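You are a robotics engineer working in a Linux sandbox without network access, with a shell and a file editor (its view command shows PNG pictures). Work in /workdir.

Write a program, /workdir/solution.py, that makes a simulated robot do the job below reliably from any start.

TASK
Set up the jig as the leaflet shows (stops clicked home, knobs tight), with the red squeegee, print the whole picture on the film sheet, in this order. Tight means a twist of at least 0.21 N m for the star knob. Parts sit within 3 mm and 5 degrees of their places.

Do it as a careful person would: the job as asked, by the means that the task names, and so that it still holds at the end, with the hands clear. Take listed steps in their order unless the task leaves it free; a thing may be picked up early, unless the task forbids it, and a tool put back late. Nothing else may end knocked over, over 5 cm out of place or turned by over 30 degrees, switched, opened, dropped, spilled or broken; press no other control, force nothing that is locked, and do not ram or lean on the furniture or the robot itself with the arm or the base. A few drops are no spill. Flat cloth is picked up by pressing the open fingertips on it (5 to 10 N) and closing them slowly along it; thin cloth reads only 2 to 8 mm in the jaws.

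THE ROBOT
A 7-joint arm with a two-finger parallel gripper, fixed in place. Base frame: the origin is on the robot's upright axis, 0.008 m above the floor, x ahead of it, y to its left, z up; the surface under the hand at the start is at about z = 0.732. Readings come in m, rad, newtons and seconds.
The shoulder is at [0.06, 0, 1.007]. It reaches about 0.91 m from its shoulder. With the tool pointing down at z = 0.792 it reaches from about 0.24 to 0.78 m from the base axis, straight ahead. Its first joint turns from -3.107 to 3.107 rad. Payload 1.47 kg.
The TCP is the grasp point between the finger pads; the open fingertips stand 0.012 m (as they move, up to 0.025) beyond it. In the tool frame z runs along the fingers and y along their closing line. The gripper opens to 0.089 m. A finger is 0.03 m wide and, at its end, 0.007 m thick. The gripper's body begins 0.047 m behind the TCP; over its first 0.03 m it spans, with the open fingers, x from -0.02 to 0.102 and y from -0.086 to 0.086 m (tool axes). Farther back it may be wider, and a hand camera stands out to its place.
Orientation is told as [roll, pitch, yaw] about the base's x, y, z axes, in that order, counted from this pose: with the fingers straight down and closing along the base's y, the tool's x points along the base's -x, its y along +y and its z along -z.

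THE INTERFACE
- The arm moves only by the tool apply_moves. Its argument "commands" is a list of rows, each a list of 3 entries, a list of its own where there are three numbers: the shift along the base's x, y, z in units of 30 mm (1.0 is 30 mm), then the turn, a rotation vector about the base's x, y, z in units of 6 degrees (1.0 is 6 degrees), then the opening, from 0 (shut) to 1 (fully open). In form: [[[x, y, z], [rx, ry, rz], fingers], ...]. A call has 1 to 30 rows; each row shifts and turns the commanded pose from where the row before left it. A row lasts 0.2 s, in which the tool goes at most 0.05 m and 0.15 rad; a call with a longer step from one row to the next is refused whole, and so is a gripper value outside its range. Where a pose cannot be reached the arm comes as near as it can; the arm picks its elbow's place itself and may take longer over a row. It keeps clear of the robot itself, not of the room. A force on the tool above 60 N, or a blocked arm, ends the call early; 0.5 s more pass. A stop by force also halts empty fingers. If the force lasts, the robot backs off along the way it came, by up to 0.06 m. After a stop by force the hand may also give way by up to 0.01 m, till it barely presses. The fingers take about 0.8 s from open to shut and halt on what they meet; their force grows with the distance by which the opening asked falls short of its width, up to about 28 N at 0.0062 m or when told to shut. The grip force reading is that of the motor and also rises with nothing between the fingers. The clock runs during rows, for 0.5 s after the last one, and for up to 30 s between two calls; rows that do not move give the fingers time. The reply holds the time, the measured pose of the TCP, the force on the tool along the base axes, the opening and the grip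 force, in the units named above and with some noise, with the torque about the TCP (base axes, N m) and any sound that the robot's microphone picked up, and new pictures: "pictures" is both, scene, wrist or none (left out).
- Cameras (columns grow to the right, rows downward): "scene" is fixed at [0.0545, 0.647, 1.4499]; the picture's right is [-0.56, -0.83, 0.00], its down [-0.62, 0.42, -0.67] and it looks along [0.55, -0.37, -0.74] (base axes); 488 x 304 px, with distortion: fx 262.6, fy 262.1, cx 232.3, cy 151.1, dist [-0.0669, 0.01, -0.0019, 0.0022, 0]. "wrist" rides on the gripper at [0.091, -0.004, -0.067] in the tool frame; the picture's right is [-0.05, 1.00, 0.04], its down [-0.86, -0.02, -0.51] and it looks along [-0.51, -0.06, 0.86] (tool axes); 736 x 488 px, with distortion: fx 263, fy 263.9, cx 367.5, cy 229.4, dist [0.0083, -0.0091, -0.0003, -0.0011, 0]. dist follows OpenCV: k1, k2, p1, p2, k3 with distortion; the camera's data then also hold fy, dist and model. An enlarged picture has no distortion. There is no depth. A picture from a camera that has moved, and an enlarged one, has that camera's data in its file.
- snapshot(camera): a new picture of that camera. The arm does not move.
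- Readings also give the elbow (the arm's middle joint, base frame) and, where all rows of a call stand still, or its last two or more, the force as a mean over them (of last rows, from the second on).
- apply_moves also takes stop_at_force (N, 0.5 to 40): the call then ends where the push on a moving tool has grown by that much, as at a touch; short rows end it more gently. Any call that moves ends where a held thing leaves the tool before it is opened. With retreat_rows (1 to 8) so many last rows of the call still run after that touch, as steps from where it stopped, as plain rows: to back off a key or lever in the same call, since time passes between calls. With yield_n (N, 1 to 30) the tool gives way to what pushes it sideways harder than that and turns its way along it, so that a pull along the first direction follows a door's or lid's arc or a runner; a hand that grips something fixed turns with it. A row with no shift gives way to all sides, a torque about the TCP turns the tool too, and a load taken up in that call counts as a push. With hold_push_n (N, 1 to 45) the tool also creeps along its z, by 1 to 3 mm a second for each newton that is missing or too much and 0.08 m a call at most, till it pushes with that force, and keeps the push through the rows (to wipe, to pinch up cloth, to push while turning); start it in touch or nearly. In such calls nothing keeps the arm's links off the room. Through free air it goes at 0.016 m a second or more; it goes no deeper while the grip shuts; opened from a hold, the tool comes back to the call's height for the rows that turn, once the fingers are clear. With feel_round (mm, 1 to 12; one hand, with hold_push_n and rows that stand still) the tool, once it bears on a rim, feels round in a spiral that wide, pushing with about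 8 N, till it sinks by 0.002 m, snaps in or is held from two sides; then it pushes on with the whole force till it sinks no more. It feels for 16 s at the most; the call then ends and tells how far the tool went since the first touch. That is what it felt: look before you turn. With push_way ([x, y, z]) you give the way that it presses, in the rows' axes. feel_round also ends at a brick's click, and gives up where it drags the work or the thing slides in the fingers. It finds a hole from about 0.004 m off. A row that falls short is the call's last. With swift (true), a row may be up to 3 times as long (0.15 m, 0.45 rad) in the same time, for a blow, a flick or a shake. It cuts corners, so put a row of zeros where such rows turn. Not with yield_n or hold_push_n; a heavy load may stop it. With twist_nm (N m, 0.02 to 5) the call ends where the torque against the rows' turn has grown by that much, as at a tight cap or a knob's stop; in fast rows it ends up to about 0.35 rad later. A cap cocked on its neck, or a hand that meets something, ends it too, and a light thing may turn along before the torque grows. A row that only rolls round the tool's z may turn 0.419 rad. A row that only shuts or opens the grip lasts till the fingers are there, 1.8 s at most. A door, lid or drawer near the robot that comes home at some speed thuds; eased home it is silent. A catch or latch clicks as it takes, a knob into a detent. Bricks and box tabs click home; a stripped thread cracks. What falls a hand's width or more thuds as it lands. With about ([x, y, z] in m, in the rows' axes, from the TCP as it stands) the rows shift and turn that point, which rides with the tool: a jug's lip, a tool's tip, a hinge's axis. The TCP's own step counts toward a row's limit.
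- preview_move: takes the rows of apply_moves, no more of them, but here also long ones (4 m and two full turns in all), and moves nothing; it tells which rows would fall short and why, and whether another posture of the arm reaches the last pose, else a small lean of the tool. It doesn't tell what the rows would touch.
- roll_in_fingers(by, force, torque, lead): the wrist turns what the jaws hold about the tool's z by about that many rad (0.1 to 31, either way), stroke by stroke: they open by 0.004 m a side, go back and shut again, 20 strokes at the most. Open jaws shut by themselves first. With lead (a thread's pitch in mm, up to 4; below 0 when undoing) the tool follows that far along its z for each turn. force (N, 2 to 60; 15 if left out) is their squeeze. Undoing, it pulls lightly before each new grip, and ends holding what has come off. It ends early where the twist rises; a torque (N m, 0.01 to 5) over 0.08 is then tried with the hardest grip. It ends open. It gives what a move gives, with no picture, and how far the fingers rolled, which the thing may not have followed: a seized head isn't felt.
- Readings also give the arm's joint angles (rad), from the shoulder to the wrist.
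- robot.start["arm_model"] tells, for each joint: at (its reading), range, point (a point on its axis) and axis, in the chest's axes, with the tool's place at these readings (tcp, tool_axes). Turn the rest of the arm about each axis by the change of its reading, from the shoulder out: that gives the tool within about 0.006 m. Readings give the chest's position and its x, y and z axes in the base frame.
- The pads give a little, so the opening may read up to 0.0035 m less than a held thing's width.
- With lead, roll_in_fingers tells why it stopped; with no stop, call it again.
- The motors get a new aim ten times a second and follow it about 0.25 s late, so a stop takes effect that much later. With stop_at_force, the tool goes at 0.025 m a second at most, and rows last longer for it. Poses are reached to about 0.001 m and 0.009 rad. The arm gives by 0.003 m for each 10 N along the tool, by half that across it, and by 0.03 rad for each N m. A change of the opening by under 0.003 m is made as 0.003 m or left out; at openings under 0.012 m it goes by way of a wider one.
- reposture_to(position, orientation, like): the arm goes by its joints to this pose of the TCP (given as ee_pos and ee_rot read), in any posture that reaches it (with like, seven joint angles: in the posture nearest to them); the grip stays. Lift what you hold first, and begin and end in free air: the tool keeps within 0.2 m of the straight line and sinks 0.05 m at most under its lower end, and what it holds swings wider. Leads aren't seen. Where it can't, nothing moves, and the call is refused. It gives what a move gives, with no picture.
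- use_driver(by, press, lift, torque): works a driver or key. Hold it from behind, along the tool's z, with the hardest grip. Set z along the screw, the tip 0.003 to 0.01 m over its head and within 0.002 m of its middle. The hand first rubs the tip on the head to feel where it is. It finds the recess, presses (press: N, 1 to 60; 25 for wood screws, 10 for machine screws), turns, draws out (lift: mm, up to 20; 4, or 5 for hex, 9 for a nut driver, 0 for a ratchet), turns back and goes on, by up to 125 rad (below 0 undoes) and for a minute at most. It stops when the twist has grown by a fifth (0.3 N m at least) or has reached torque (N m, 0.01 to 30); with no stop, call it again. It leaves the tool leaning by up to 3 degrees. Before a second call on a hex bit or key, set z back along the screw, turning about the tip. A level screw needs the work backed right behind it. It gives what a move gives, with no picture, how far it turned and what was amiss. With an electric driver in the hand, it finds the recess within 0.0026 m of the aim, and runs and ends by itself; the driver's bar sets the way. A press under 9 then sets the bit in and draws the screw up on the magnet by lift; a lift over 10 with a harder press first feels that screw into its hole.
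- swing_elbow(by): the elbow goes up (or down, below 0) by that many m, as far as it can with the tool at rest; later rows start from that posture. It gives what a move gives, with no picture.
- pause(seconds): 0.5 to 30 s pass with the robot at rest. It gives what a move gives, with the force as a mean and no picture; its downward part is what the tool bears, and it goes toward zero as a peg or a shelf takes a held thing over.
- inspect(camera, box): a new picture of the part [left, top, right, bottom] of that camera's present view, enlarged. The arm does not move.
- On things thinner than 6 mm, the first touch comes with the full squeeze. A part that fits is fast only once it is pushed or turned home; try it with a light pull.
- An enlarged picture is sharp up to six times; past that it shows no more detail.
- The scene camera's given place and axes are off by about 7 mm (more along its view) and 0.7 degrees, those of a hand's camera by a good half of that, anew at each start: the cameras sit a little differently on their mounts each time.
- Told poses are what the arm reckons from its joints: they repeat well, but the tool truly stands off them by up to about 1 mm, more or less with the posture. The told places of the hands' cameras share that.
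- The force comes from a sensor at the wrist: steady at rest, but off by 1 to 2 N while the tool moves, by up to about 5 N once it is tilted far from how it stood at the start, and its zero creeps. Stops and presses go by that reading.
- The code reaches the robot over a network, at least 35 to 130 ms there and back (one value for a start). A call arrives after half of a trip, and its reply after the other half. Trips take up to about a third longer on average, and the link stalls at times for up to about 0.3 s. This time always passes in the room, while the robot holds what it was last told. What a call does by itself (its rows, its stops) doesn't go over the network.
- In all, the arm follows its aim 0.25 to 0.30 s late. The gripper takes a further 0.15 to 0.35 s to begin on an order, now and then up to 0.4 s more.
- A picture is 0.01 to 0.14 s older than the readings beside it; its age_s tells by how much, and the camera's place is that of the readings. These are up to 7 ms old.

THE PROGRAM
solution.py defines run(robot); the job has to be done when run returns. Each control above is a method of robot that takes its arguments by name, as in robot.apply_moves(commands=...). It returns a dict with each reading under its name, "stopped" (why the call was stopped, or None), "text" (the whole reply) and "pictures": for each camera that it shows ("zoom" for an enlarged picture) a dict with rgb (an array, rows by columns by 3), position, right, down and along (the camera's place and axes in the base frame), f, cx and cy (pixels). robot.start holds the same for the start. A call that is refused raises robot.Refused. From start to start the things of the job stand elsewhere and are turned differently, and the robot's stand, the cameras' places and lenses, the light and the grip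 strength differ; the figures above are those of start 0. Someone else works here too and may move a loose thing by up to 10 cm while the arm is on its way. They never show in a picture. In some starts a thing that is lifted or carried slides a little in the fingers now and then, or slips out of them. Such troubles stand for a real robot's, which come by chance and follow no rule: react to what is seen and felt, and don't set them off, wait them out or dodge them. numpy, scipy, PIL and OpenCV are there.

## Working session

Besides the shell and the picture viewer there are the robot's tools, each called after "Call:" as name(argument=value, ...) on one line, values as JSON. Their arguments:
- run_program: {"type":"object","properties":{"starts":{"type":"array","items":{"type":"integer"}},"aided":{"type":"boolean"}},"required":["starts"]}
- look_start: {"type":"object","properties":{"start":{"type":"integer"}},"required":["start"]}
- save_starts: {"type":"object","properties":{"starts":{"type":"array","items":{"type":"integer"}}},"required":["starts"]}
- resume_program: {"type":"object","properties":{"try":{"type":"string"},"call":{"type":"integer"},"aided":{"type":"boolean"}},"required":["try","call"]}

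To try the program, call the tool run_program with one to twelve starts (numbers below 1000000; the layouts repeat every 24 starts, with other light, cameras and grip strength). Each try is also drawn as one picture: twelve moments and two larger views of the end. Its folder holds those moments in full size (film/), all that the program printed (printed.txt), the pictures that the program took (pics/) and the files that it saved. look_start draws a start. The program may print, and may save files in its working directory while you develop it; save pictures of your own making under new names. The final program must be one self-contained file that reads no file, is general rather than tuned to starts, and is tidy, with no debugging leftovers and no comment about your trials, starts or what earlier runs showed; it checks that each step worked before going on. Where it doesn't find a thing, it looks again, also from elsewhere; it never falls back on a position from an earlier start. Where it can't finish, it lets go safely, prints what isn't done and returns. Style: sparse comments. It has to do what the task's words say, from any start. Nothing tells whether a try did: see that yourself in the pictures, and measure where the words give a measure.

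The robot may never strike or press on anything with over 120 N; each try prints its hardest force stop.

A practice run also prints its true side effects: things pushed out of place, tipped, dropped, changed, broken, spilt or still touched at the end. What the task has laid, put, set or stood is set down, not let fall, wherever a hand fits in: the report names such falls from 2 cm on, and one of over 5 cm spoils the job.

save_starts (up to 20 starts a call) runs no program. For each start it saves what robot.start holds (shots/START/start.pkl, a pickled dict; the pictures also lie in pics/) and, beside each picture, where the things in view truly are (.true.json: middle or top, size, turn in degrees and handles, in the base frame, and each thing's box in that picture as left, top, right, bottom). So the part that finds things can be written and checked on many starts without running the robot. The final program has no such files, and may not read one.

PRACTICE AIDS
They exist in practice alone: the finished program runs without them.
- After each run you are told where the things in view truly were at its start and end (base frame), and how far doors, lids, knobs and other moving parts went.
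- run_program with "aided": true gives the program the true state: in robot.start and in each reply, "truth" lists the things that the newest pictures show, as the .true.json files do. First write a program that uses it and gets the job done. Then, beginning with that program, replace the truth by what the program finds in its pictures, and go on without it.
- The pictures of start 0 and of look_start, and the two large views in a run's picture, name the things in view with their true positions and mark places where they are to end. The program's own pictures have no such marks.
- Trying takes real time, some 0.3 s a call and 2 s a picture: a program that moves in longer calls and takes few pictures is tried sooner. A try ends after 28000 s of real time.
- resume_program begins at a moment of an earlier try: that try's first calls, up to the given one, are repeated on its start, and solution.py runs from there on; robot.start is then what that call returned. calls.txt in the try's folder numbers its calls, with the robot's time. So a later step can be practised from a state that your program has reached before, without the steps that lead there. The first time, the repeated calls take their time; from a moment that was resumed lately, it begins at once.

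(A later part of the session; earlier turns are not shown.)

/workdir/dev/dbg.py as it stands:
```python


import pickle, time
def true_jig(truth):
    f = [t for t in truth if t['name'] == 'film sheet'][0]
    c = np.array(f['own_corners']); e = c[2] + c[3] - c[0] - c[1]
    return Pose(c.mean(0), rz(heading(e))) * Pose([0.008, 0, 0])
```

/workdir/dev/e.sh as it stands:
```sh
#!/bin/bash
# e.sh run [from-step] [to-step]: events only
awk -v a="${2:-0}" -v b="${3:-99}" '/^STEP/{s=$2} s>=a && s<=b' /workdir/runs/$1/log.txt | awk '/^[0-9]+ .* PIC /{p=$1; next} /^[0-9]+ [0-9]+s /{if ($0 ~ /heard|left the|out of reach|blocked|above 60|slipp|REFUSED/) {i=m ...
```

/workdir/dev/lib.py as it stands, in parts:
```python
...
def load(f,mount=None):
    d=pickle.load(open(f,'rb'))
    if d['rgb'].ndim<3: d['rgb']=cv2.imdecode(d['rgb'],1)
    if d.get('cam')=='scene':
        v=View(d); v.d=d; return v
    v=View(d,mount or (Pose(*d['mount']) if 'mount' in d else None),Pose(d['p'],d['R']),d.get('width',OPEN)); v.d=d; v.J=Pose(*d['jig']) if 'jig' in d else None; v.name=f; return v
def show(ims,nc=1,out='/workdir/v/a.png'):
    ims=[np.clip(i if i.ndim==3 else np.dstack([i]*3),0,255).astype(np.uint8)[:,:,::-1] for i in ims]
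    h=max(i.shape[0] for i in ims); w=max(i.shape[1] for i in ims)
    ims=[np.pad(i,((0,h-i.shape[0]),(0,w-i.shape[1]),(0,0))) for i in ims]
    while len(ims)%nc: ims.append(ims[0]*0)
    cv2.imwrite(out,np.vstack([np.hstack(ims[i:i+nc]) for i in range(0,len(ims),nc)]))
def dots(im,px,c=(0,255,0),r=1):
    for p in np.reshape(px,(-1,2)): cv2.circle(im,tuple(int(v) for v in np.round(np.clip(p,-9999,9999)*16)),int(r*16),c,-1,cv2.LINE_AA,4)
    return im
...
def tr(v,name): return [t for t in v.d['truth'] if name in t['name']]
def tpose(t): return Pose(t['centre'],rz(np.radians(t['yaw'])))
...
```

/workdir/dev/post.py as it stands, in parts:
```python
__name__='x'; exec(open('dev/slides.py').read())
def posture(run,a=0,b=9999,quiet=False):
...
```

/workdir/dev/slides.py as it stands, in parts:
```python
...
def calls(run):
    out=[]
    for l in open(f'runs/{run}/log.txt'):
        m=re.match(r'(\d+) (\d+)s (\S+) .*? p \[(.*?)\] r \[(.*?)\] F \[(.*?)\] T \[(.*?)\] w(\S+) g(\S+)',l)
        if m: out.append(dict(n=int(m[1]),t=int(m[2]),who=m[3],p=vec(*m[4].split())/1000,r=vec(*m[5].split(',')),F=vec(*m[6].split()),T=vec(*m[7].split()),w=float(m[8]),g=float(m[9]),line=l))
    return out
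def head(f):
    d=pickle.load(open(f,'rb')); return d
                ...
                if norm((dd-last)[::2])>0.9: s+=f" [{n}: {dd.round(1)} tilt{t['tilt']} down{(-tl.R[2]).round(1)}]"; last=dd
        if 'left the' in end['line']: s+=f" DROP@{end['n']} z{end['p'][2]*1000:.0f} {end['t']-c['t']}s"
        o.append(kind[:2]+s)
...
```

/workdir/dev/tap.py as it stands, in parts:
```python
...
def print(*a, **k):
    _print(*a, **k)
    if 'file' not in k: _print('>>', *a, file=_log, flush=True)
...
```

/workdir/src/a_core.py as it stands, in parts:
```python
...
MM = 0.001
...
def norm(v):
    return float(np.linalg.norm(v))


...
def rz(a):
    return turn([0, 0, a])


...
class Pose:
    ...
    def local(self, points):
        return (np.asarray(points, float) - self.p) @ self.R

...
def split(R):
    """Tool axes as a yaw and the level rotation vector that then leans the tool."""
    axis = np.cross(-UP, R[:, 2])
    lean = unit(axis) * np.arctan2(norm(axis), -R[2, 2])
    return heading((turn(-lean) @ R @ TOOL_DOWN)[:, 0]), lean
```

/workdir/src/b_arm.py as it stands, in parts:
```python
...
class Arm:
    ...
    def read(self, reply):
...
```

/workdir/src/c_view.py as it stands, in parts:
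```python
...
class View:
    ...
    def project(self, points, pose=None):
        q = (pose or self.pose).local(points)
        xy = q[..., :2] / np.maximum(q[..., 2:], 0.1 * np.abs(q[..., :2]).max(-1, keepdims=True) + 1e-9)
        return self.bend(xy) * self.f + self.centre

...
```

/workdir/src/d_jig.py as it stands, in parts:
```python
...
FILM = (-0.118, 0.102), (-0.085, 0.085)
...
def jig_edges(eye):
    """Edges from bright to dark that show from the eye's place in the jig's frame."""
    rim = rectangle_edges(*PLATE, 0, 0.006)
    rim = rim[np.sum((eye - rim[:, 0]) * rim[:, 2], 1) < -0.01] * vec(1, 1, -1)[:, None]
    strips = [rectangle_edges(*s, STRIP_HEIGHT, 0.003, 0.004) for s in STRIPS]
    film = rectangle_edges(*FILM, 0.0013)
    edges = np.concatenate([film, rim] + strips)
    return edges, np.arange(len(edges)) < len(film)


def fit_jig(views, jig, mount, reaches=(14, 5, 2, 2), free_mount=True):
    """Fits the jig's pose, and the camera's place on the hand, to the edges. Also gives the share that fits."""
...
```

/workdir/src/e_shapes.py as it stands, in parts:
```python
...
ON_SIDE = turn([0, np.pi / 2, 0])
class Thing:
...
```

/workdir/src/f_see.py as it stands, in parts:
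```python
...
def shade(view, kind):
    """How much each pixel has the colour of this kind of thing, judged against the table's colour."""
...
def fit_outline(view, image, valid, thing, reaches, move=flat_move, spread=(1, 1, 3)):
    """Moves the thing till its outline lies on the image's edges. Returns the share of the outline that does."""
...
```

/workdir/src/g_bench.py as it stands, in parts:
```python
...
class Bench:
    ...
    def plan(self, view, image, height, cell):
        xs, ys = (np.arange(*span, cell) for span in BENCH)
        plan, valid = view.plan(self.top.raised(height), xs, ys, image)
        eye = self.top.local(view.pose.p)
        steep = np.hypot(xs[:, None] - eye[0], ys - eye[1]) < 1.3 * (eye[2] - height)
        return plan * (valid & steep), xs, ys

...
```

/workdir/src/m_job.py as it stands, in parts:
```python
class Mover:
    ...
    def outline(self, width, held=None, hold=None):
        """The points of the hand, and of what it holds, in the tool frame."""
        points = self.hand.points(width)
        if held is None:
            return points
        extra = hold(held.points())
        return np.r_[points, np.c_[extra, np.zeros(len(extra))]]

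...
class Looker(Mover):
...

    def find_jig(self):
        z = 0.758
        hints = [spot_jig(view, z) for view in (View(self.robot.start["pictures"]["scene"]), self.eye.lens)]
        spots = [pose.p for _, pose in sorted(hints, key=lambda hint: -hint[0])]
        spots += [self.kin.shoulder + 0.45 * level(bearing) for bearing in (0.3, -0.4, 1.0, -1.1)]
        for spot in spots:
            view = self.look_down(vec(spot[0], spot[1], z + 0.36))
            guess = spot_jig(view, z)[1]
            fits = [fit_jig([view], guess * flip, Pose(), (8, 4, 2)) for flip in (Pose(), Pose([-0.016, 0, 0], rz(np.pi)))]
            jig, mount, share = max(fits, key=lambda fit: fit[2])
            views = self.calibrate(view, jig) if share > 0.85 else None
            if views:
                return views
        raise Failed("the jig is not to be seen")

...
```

Call:
run_program(starts=[0], aided=true)

```text
start 0: the program ran to its end; ended at 86 s after 36 calls; force stops 0; side effects: none; picture: runs/023_start0/film.png
truly, at the start (base frame, m): teal printing screen middle [0.483, 0.517, 0.745], turned 56.0 degrees; brass spacer middle [0.624, -0.059, 0.746], turned 92.0 degrees; brass spacer middle [0.466, -0.109, 0.746], turned -10.0 degrees; brass spacer middle [0.508, -0.131, 0.746], turned 160.0 degrees; brass spacer middle [0.651, -0.326, 0.746], turned 72.0 degrees; clamp bar middle [0.465, -0.247, 0.737], turned -82.0 degrees; clamp bar middle [0.487, -0.328, 0.737], turned -73.0 degrees; register stop middle [0.601, -0.192, 0.74], turned -80.0 degrees; register stop middle [0.58, -0.079, 0.74], turned 170.0 degrees; star knob middle [0.418, -0.199, 0.745], turned 90.0 degrees; star knob middle [0.415, -0.074, 0.745], turned -97.0 degrees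; star knob middle [0.392, -0.115, 0.745], turned 98.0 degrees; star knob middle [0.649, -0.411, 0.745], turned -14.0 degrees; red squeegee middle [0.667, -0.146, 0.789], turned -86.0 degrees; film sheet middle [0.492, 0.141, 0.75], its own corners [[0.375, 0.218, 0.75], [0.389, 0.048, 0.75], [0.608, 0.065, 0.75], [0.595, 0.235, 0.75]], 100% lying open
truly, at the end (base frame, m): teal printing screen middle [0.483, 0.517, 0.745], turned 56.0 degrees; brass spacer middle [0.624, -0.059, 0.746], turned 92.0 degrees; brass spacer middle [0.466, -0.109, 0.746], turned -10.0 degrees; brass spacer middle [0.508, -0.131, 0.746], turned 160.0 degrees; clamp bar middle [0.465, -0.247, 0.737], turned -82.0 degrees; clamp bar middle [0.487, -0.328, 0.737], turned -73.0 degrees; register stop middle [0.698, 0.045, 0.74], turned 89.0 degrees; star knob middle [0.418, -0.199, 0.745], turned 90.0 degrees; star knob middle [0.415, -0.074, 0.745], turned -97.0 degrees; star knob middle [0.392, -0.115, 0.745], turned 98.0 degrees; red squeegee middle [0.667, -0.146, 0.789], turned -86.0 degrees; film sheet middle [0.492, 0.141, 0.75], its own corners [[0.375, 0.218, 0.75], [0.389, 0.048, 0.75], [0.608, 0.065, 0.75], [0.595, 0.235, 0.75]], 100% lying open
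```

```bash
cd /workdir && grep '^X' runs/023_start0/log.txt | sed 's/  */ /g' | paste -sd' ' | sed 's/X dq/\ndq/g'; grep -m2 reposture_to runs/023_start0/log.txt | cut -c1-400
```

```text
dq [ 0.7 -0. -0.1 -0. -0. 0. -2.6] dev 0.01 sink -0.00 dt 3.7 real 2.1 qerr 0.04 [-0.1 0.2 0.3] 0.002 X then [-0.1 0. -0.2] 0.003 
dq [ 0.1 -0. -0. -0.1 -0. 0.1 0. ] dev 0.00 sink -0.00 dt 0.9 real 0.5 qerr 0.00 [0.2 0.4 0.4] 0.003 X then [ 0. 0. -0.1] 0.003 
dq [ 0. -0. -0. -0.1 -0. 0.1 -2.5] dev 0.00 sink -0.00 dt 3.6 real 2.0 qerr 0.02 [-0.2 0.1 0.1] 0.004 X then [0. 0.3 0.1] 0.004 
dq [-0. -0. 0. -0.1 0. 0.1 5. ] dev 0.00 sink -0.00 dt 6.3 real 3.7 qerr 0.05 [ 0. -0.2 -0.2] 0.001 X then [-0.1 -0.5 -0.6] 0.000 
dq [ 1.1 0.3 -0. -0.3 -0. 0.1 -1.5] dev 0.06 sink -0.00 dt 3.2 real 1.8 qerr 0.16 [ 0.8 -0.6 -0.2] 0.005 X then [-0.4 -0.2 -0.2] 0.005 
dq [-1.7 0.2 -0.2 -0.3 -0. 0.1 -1.9] dev 0.21 sink -0.00 dt 3.0 real 1.9 qerr 0.09 [-0.1 -0.1 0.4] 0.003 X then [-0.3 0.5 -0.1] 0.004 
dq [ 2.3 0.3 0.1 -0.5 -0. 0.2 2.4] dev 0.36 sink 0.00 dt 4.2 real 2.3 qerr 0.04 [-0.8 0.1 0.8] 0.004 X then [ 0.2 -0.5 0.1] 0.003 
dq [-0.8 -0.9 -0. 1.3 1.6 -1.2 -3.2] dev 0.10 sink -0.00 dt 4.3 real 2.3 qerr 0.01 [ 0.1 -0.7 0.2] 0.003 X then [ 0. -0.1 0.7] 0.003 
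dq [-0.5 -0.4 0. 0.2 -2.9 0.9 3.7] dev 0.07 sink 0.04 dt 4.9 real 2.9 qerr 0.03 [-0.3 -0.2 0.1] 0.003 X then [-0.1 0.1 -0.1] 0.004 
dq [-0.2 0.4 -0. -0.3 -0. 0. 0.1] dev 0.01 sink -0.00 dt 1.2 real 0.8 qerr 0.03 [0.2 0.1 0.5] 0.006 X then [ 0.3 -0. -0.1] 0.004 
dq [-0. 0.1 0. -0.4 0.8 0.6 -2.8] dev 0.02 sink 0.00 dt 4.0 real 2.5 qerr 0.05 [ 0.2 0.3 -0.2] 0.005 X then [-0.5 0.2 -0.1] 0.003 
dq [-0.9 0.2 0. -0.2 0.7 0.1 1.4] dev 0.01 sink 0.00 dt 2.4 real 1.5 qerr 0.12 [-0.5 0.4 0.8] 0.005 X then [-0.1 0.2 0.2] 0.004 
dq [ 0.3 0.3 0.1 -0.2 0.4 0.2 -3. ] dev 0.01 sink -0.00 dt 4.1 real 2.5 qerr 0.01 [0.5 0.2 0.8] 0.003 X then [-0.3 0.8 0.2] 0.002 
dq [ 1.4 -0.8 0. 0.6 -1.3 -0.8 0.3] dev 0.05 sink 0.03 dt 2.5 real 1.6 qerr 0.01 [-0.1 0.2 0. ] 0.005 X then [ 0. 0.1 -0.3] 0.005 
dq [-0.7 -0. -0. -0. 0.9 -0.1 4.5] dev 0.01 sink 0.00 dt 5.7 real 3.4 qerr 0.06 [ 0.2 -0.2 0.5] 0.003 X then [-0.3 0.1 0.2] 0.003 
dq [-0.4 0. -0.1 -0.3 -0.1 1.1 -1.7] dev 0.02 sink 0.01 dt 2.7 real 1.6 qerr 0.01 [-0.2 -0.1 0.5] 0.002 X then [-0.3 0.2 -0.1] 0.003 
dq [-0.2 -0. 0. 0.2 -1.7 -1.1 1. ] dev 0.06 sink 0.03 dt 2.8 real 1.8 qerr 0.01 [ 0.2 -0.4 0.5] 0.005 X then [-0. 0.5 -0.5] 0.005 
dq [ 0.5 -0.3 -0. 0.1 2.7 0.3 -3.6] dev 0.05 sink 0.04 dt 4.8 real 2.8 qerr 0.02 [-0.6 0.1 0.5] 0.005 X then [-0.2 0.1 -0.1] 0.003
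1 4s reposture reposture_to positio=[0.45, 0.0, 1.05] orienta=[0.0, 0.0, 3.142] like=[0.0, -0.302, 0.0, 2.111, -0.0, 1.332, 0.0] p [ 449.9    0.2 1050.3] r [0.002, 0.0, 3.141] F [0.1 0.2 0.2] T [-0.05  0.01  0.  ] w88.8 g0.0 q [-0.  -0.3  0.   2.1  0.   1.3 -0. ]
3 6s reposture reposture_to positio=[0.45, 0.01, 1.05] orienta=[0.0, 0.0, 3.142] like=[0.026, -0.301, 0.0, 2.111, -0.0, 1.332, 0.026] p [ 450.2   10.4 1050.4] r [0.002, 0.0, 3.14] F [0.2 0.2 0. ] T [-0.04  0.04  0.  ] w88.8 g0.1 q [ 0.  -0.3  0.   2.1 -0.   1.3  0. ]
```

```bash
cd /workdir && python3 - <<'EOF'
import pickle
d=pickle.load(open('runs/022_start8/i0271.pkl','rb'))
for t in d['truth'][:3]: print(t)
EOF
cat > dev/moved.py <<'EOF'
__name__='x'; exec(open('dev/slides.py').read())
for r in sorted(glob.glob(f'runs/{sys.argv[1]}*')):
    run=r[5:]; C=calls(run); seen={}; out=[]; J=None
    grabs=[c for c in C if c['who'].endswith('jaws') or 'left the' in c['line']]
    for f in sorted(glob.glob(f'{r}/i*.pkl')):
        d=head(f); n=int(f[-8:-4]); J=Pose(*d['jig'])
        for t in d['truth'] or []:
            k=t['name'].split()[-1]; p=np.array(t['centre']); L=seen.setdefault(k,[]); m=[e for e in L if norm(e[0]-p)<.0025]
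            if m: m[0][1]=n; continue
            q=J.local(p)
            if n>26 and k not in('tin','leaflet') and not any(norm((c['p']-q)[:2])<(.12 if k=='screen' or 'left the' in c['line'] else .04) and c['n']<n for c in grabs if k!='sheet'):
                o=min(L,key=lambda e:norm(e[0]-p)) if L else None
                if o and norm(o[0]-p)<.11 and not any(norm(o[0]-u['centre'])<.002 for u in d['truth']): out.append(f"{k} {o[1]}-{n} {(J.local(o[0])*1000).round()}->{(q*1000).round()}")
            L.append([p,n])
    print(run,re.sub(r'\[ +','[',re.sub(' +',' ','; '.join(out))).replace('.',''))
EOF
python3 dev/moved.py 022
```

```text
{'name': 'teal printing screen', 'centre': [0.397, 0.349, 0.782], 'size': [0.23, 0.29, 0.025], 'yaw': -44.0, 'tilt': 0, 'foot_top_z': [0.769, 0.794]}
{'name': 'brass spacer', 'centre': [0.547, 0.321, 0.781], 'size': [0.018, 0.018, 0.027], 'yaw': 46.0, 'tilt': 0, 'foot_top_z': [0.767, 0.794]}
{'name': 'brass spacer', 'centre': [0.366, 0.498, 0.781], 'size': [0.018, 0.018, 0.027], 'yaw': 156.0, 'tilt': 0, 'foot_top_z': [0.767, 0.794]}
022_start0 stop 44-46 [153 60 36]->[154 57 36]; stop 38-67 [62 -227 -10]->[55 -274 8]; stop 61-81 [190 -113 -10]->[153 -60 35]
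022_start1 stop 42-44 [153 58 40]->[154 60 31]; stop 46-50 [154 60 31]->[154 59 19]; stop 51-122 [154 59 19]->[219 80 -8]; stop 122-123 [219 80 -8]->[210 82 -9]; stop 123-127 [210 82 -9]->[180 87 -9]; sheet 132-137 [-8 -0 1]->[-1 -4 1]; stop 137-139 [-119 -400 8]->[-126 -399 5]
022_start10 stop 34-37 [44 -222 -9]->[43 -286 -9]; stop 69-71 [152 59 34]->[155 56 35]; spacer 175-177 [85 129 74]->[86 126 72]; spacer 177-179 [86 126 72]->[85 124 69]; spacer 199-201 [-84 128 73]->[-86 125 71]
022_start11 stop 52-58 [-64 -175 258]->[-134 -196 261]; stop 37-70 [-162 -199 -9]->[-67 -218 -9]; knob 78-83 [-139 -253 -4]->[-130 -257 -4]; stop 96-98 [153 60 39]->[153 61 35]
022_start2 
022_start3 stop 78-112 [181 -142 -9]->[153 -59 36]
022_start4 bar 146-149 [-45 -343 -12]->[-35 -348 -12]; bar 149-152 [-35 -348 -12]->[-39 -344 -12]; bar 149-159 [-35 -348 -12]->[-29 -350 -12]; bar 149-162 [-35 -348 -12]->[-32 -346 -12]; spacer 356-358 [-84 129 73]->[-85 126 71]; spacer 386-388 [86 -128 72]->[85 -125 70]
022_start5 stop 82-84 [153 62 33]->[153 66 35]; stop 76-104 [11 -299 -9]->[-70 -274 9]; stop 104-106 [-70 -274 9]->[-71 -272 12]; stop 120-122 [153 -59 34]->[152 -55 36]
022_start6 stop 42-44 [-93 -499 14]->[-94 -499 9]; stop 81-101 [217 -109 -9]->[154 -59 35]
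022_start7 stop 58-71 [-159 -247 9]->[-119 -251 8]
022_start8 stop 43-45 [152 59 35]->[153 63 35]; stop 71-76 [10 -559 -10]->[-95 -551 8]; spacer 146-196 [-58 -190 -4]->[-85 -129 72]
022_start9 stop 44-46 [256 101 9]->[253 96 5]; stop 77-79 [152 61 39]->[152 60 35]; stop 125-127 [155 -59 35]->[159 -60 35]; stop 153-155 [-0 124 35]->[-2 127 36]
```

```bash
cd /workdir && cat > /tmp/k.py <<'EOF'
exec(open('dev/lib.py').read())
def log(*a): pass
out=[]
for s,n in ((8,233),(8,235),(0,329),(1,61),(8,250),(0,343)):
    v=load(f'runs/022_start{s}/i{n:04d}.pkl'); T=[t for t in tr(v,'knob')]
    key=(lambda t:norm(v.project(np.array(t['centre']))-v.size/2)) if n!=61 else (lambda t:norm(t['centre']-v.pose.p))
    t=min(T,key=key); print(t)
    th=Thing('knob',tpose(t)); v.table=np.median(v.rgb,(0,1)); im=shade(v,'knob')
    best=None
    for k in range(6):
        c=Thing('knob',Pose(t['centre'],rz(k*np.pi/18))); c.quality=fit_outline(v,im,v.clear>0,c,(.004,.002,.001)); best=max(best or c,c,key=lambda x:x.quality)
    c=v.project(best.pose.p); k=norm(v.pose.local(best.pose.p)[2])/v.f[0]/0.00013; M=np.float32([[k,0,220-k*c[0]],[0,k,220-k*c[1]]])
    a=np.ascontiguousarray(cv2.warpAffine(255*(v.rgb/255)**.5,M,(440,440)).astype(np.uint8)); dots(a,(v.project(best.pose(best.outline(v,60)[0]))-c)*k+220,(255,0,0),.8); out.append(a)
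show(out,3)
EOF
python3 /tmp/k.py
```

```text
{'name': 'star knob', 'centre': [0.404, 0.105, 0.762], 'size': [0.033, 0.029, 0.026], 'yaw': 53.0, 'tilt': 0, 'foot_top_z': [0.749, 0.775]}
{'name': 'star knob', 'centre': [0.404, 0.105, 0.762], 'size': [0.033, 0.029, 0.026], 'yaw': 53.0, 'tilt': 0, 'foot_top_z': [0.749, 0.775]}
{'name': 'star knob', 'centre': [0.415, -0.074, 0.745], 'size': [0.033, 0.029, 0.026], 'yaw': -97.0, 'tilt': 0, 'foot_top_z': [0.732, 0.758]}
{'name': 'star knob', 'centre': [0.614, -0.192, 0.763], 'size': [0.033, 0.029, 0.026], 'yaw': 169.0, 'tilt': 0, 'foot_top_z': [0.75, 0.776]}
{'name': 'star knob', 'centre': [0.398, 0.372, 0.786], 'size': [0.033, 0.029, 0.026], 'yaw': 54.0, 'tilt': 90, 'foot_top_z': [0.765, 0.808]}
{'name': 'star knob', 'centre': [0.494, 0.091, 0.768], 'size': [0.033, 0.029, 0.026], 'yaw': -31.0, 'tilt': 180, 'foot_top_z': [0.755, 0.781]}
```

View /workdir/v/a.png

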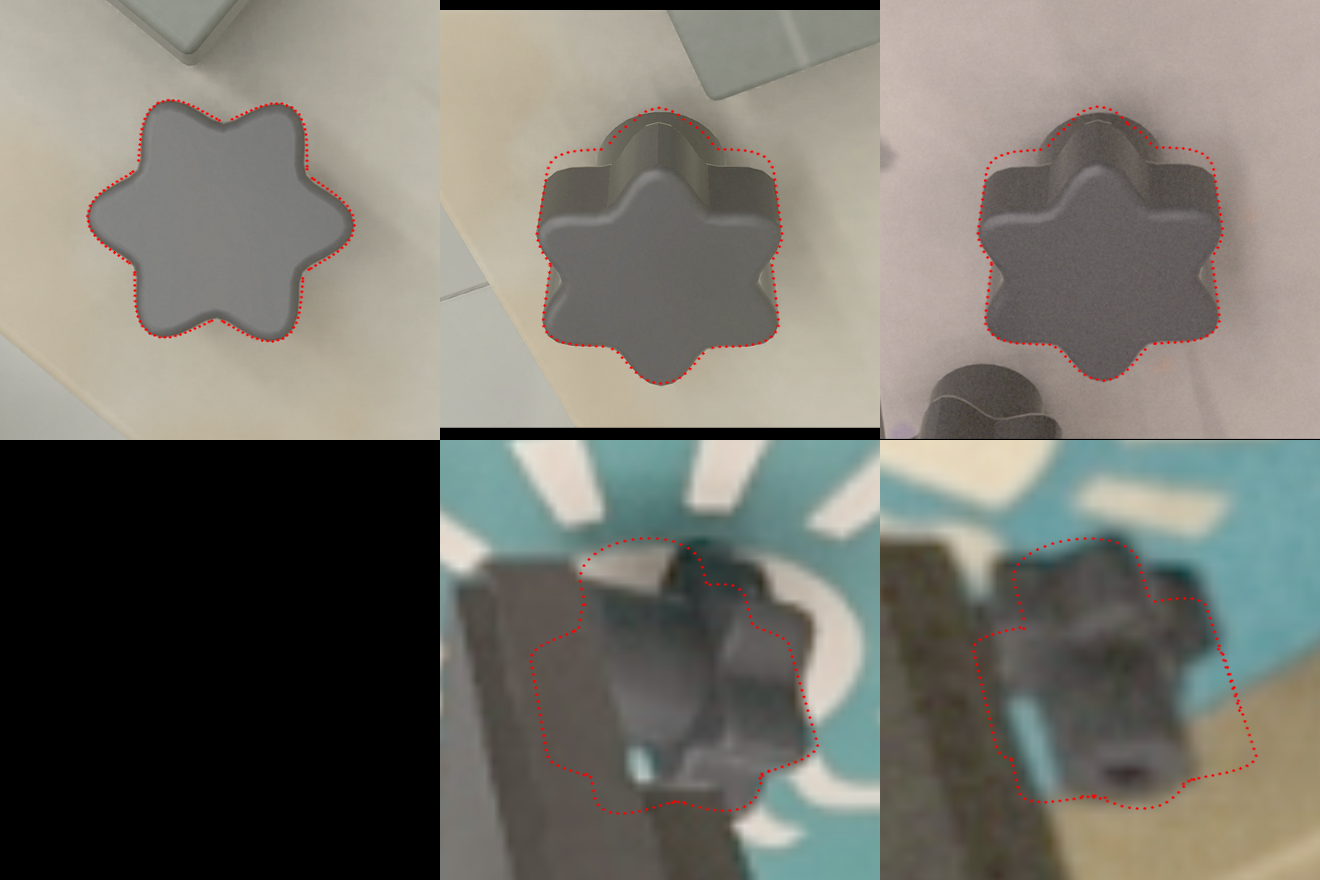

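```bash
cd /workdir && cat > /tmp/z.py <<'EOF'
exec(open('dev/lib.py').read())
src=open('src/d_jig.py').read()
R=[]
for s in range(int(sys.argv[1]),12,2):
    V=[load(f) for f in sorted(glob.glob(f'runs/022_start{s}/i*.pkl'))[:8]]; J=V[-1].J; M=Pose(*V[-1].d['mount']); V=[v for v in V if 'find_jig' in v.d['who']]
    H={'stop':.008,'spacer':.0135,'screen':.0125,'bar':.0045,'knob':.013,'squeegee':.057}
    z={t['name'].split()[-1]:t['centre'][2] for v in V for t in v.d['truth']}; e=[z[k]-H[k] for k in H if k in z]; true=(max(e)+min(e))/2+.018; row=[]
    for fz in (0.0013,0.0003):
        exec(src.replace('*FILM, 0.0013',f'*FILM, {fz}')); j,m,sh=fit_jig(V,J,M,(3,2,2)); row+=[(j.p[2]-true)*1000,sh]
    print(s,np.round(row,2))
EOF
python3 /tmp/z.py 0 & python3 /tmp/z.py 1; wait; dev/e.sh 022_start0 8 8 | grep -v "^slid\|^screen" | cut -c1-130 | head -50
```

```text
1 [-0.72  0.96 -0.45  0.96]
3 [-1.14  0.96 -1.02  0.96]
5 [-0.84  0.97 -0.63  0.97]
7 [-0.66  0.98 -0.51  0.98]
9 [-0.61  0.98 -0.43  0.98]
11 [-0.86  0.96 -0.85  0.96]
0 [-0.29  0.97 -0.08  0.97]
2 [-1.26  0.98 -1.11  0.99]
4 [-1.48  0.99 -1.34  0.99]
6 [-1.    0.98 -0.81  0.98]
8 [-0.24  0.97 -0.09  0.97]
10 [-0.96  0.97 -0.74  0.97]
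 STEP 8 spacer 4
 new spacer [34. -297. 9.] 0.85 0.0
265 fit spacer 0.95 [-0.3 0.4 0. ] [0. -0. 0.001] T jig [1.1 0.3 0. ] tilt 90
268 fit spacer 0.93 [0.7 -0.7 0. ] [0. 0. -0.001] T jig [0.5 1.1 0. ] tilt 90
274 fit spacer 0.91 [0.1 0.7 0.1] [0.012 -0.001 -0. ] T tool [0.6 -0. 1. ] tilt 90
280 fit spacer 0.94 [0.4 -1.6 0. ] [-0. -0. 0.004] T jig [1.1 0. 0. ] tilt 90
282 fit spacer 0.88 [1.4 -0.1 0. ] [-0. -0. 0.001] T jig [-0.3 0.2 0. ] tilt 90
288 fit spacer 0.93 [-0.4 4.5 -1. ] [-0.085 -0.007 -0. ] T tool [2.7 -0.1 -2.9] tilt 180
290 fit spacer 0.94 [-0.1 1. -0.5] [0.03 0.002 0. ] T tool [3.5 -0.2 -3.2] tilt 175
slip_on 0.0002
295 fit spacer 0.75 [-1. 1.1 0. ] [0. -0. 0.] 
```

```bash
cd /workdir && grep -h "^hole" runs/022_*/log.txt | awk '{printf "%.2f/%s ", $2, $4}' ; echo; for s in 0 2 3 4 5 6 8 9 10; do grep -E "heard|^stop pressed|^STEP" runs/022_start$s/log.txt | sed -E 's/^[0-9]+ [0-9]+s [a-z_]+\/([a-z_\/]+) .*heard: ([a-z, ]*).*/\1:\2/; s/ stopped in row//; s/ the tool went.*//; s/^stop pressed (-?0\.[0-9]{4}).*/\1/; s/^STEP ([0-9]+).*/|/' | paste -sd' ' | cut -c1-330; done; grep -h "feel_ro" runs/022_*/log.txt | sed -E 's/.*(stopped in row [0-9]+: [^;]*).*/\1/; s/^[0-9]+ [0-9]+s.*/none/' | sort | uniq -c
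```

```text
0.48/1.00 0.96/1.00 0.96/0.96 0.55/0.89 0.45/1.00 0.36/0.10 0.92/0.02 0.95/1.00 0.50/1.00 0.97/1.00 0.50/-0.06 0.66/-0.07 0.47/1.00 0.57/-0.02 0.93/-0.00 0.99/0.98 0.92/1.00 0.53/1.00 0.58/0.49 0.96/1.00 0.40/-0.04 0.99/-0.01 0.81/1.00 0.94/0.94 0.47/-0.03 0.96/1.00 0.42/0.01 0.43/-0.02 0.77/1.00 0.95/0.99 0.92/1.00 0.93/1.00 0.57/1.00 0.95/1.00 0.96/1.00 0.62/1.00 0.90/0.96 0.95/1.00 0.58/1.00 0.96/1.00 0.98/1.00 
| | press:snap  0.0003 | press:snap  0.0002 | press:snap  0.0001 | | | | | | | | |
| | 0.0021 0.0024 press:snap  0.0010 | 0.0023 0.0021 press:snap  0.0010 | 0.0024 0.0022 press:snap  0.0012 | |
| | 0.0019 press:snap  0.0008 | 0.0023 press:snap  0.0013 | 0.0024 press:snap  0.0012 |
| | press:snap  0.0010 | press:snap  0.0009 | press:snap  0.0018 | | | |
| | press:snap  0.0008 | press:snap  0.0006 |
| | 0.0027 0.0027 press:snap  0.0014 | 0.0028 0.0027 0.0026
| | press:snap  0.0008 | 0.0019 press:snap  0.0005 | 0.0016 press:snap  0.0006 | | | | | | | | |
| | press:snap  0.0009 | press:snap  0.0009 | 0.0043 0.0077
| | 0.0023 press:snap  0.0012 | 0.0025 press:snap  0.0011 | 0.0023 0.0023 press:snap  0.0011 | | | |
     27 none
     39 stopped in row 3: it sank and bears again, or is held from two sides
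```

```bash
cd /workdir && cat > /tmp/h.py <<'EOF'
exec(open('dev/lib.py').read())
import re
out=[]
for r in sorted(glob.glob('runs/022_*')):
    L=open(r+'/log.txt').read().split('\n')
    for i,l in enumerate(L):
        if not l.startswith('hole'): continue
        n=int(L[i-2].split()[0]); v=load(f'{r}/i{n:04d}.pkl'); t=min(tr(v,'stop'),key=lambda t:norm(v.project(np.array(t['centre']))-v.size/2)); v.table=np.median(v.rgb,(0,1)); im=shade(v,'stop'); best=None
        for k in range(6):
            c=Thing('stop',Pose(t['centre'],rz(k*np.pi/6)@ON_SIDE)); c.quality=fit_outline(v,im,v.clear>0,c,(.004,.002,.001)); best=max(best or c,c,key=lambda x:x.quality)
        end=np.sign(best.pose.local(v.pose.p)[2]); xs=np.arange(-36,37)*.25*MM; f=v.plan(best.pose*Pose([0,0,.0105*end]),xs,xs)[0]; face=cv2.GaussianBlur(f[...,0],(0,0),1.5); rr=np.hypot(xs[:,None],xs)
        s=np.percentile(face[rr<.0025],15)/np.percentile(face[(rr>.0045)&(rr<.006)],25)
        a=np.ascontiguousarray(cv2.resize(255*(f/255)**.7,(110,110)).astype(np.uint8)); cv2.putText(a,f'{float(l.split()[1]):.2f} {s:.2f}',(2,11),0,.45,(0,0,255),1); out.append((s,a))
show([a for s,a in sorted(out,key=lambda o:o[0])],11)
EOF
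python3 /tmp/h.py
```

```text
(no output)
```

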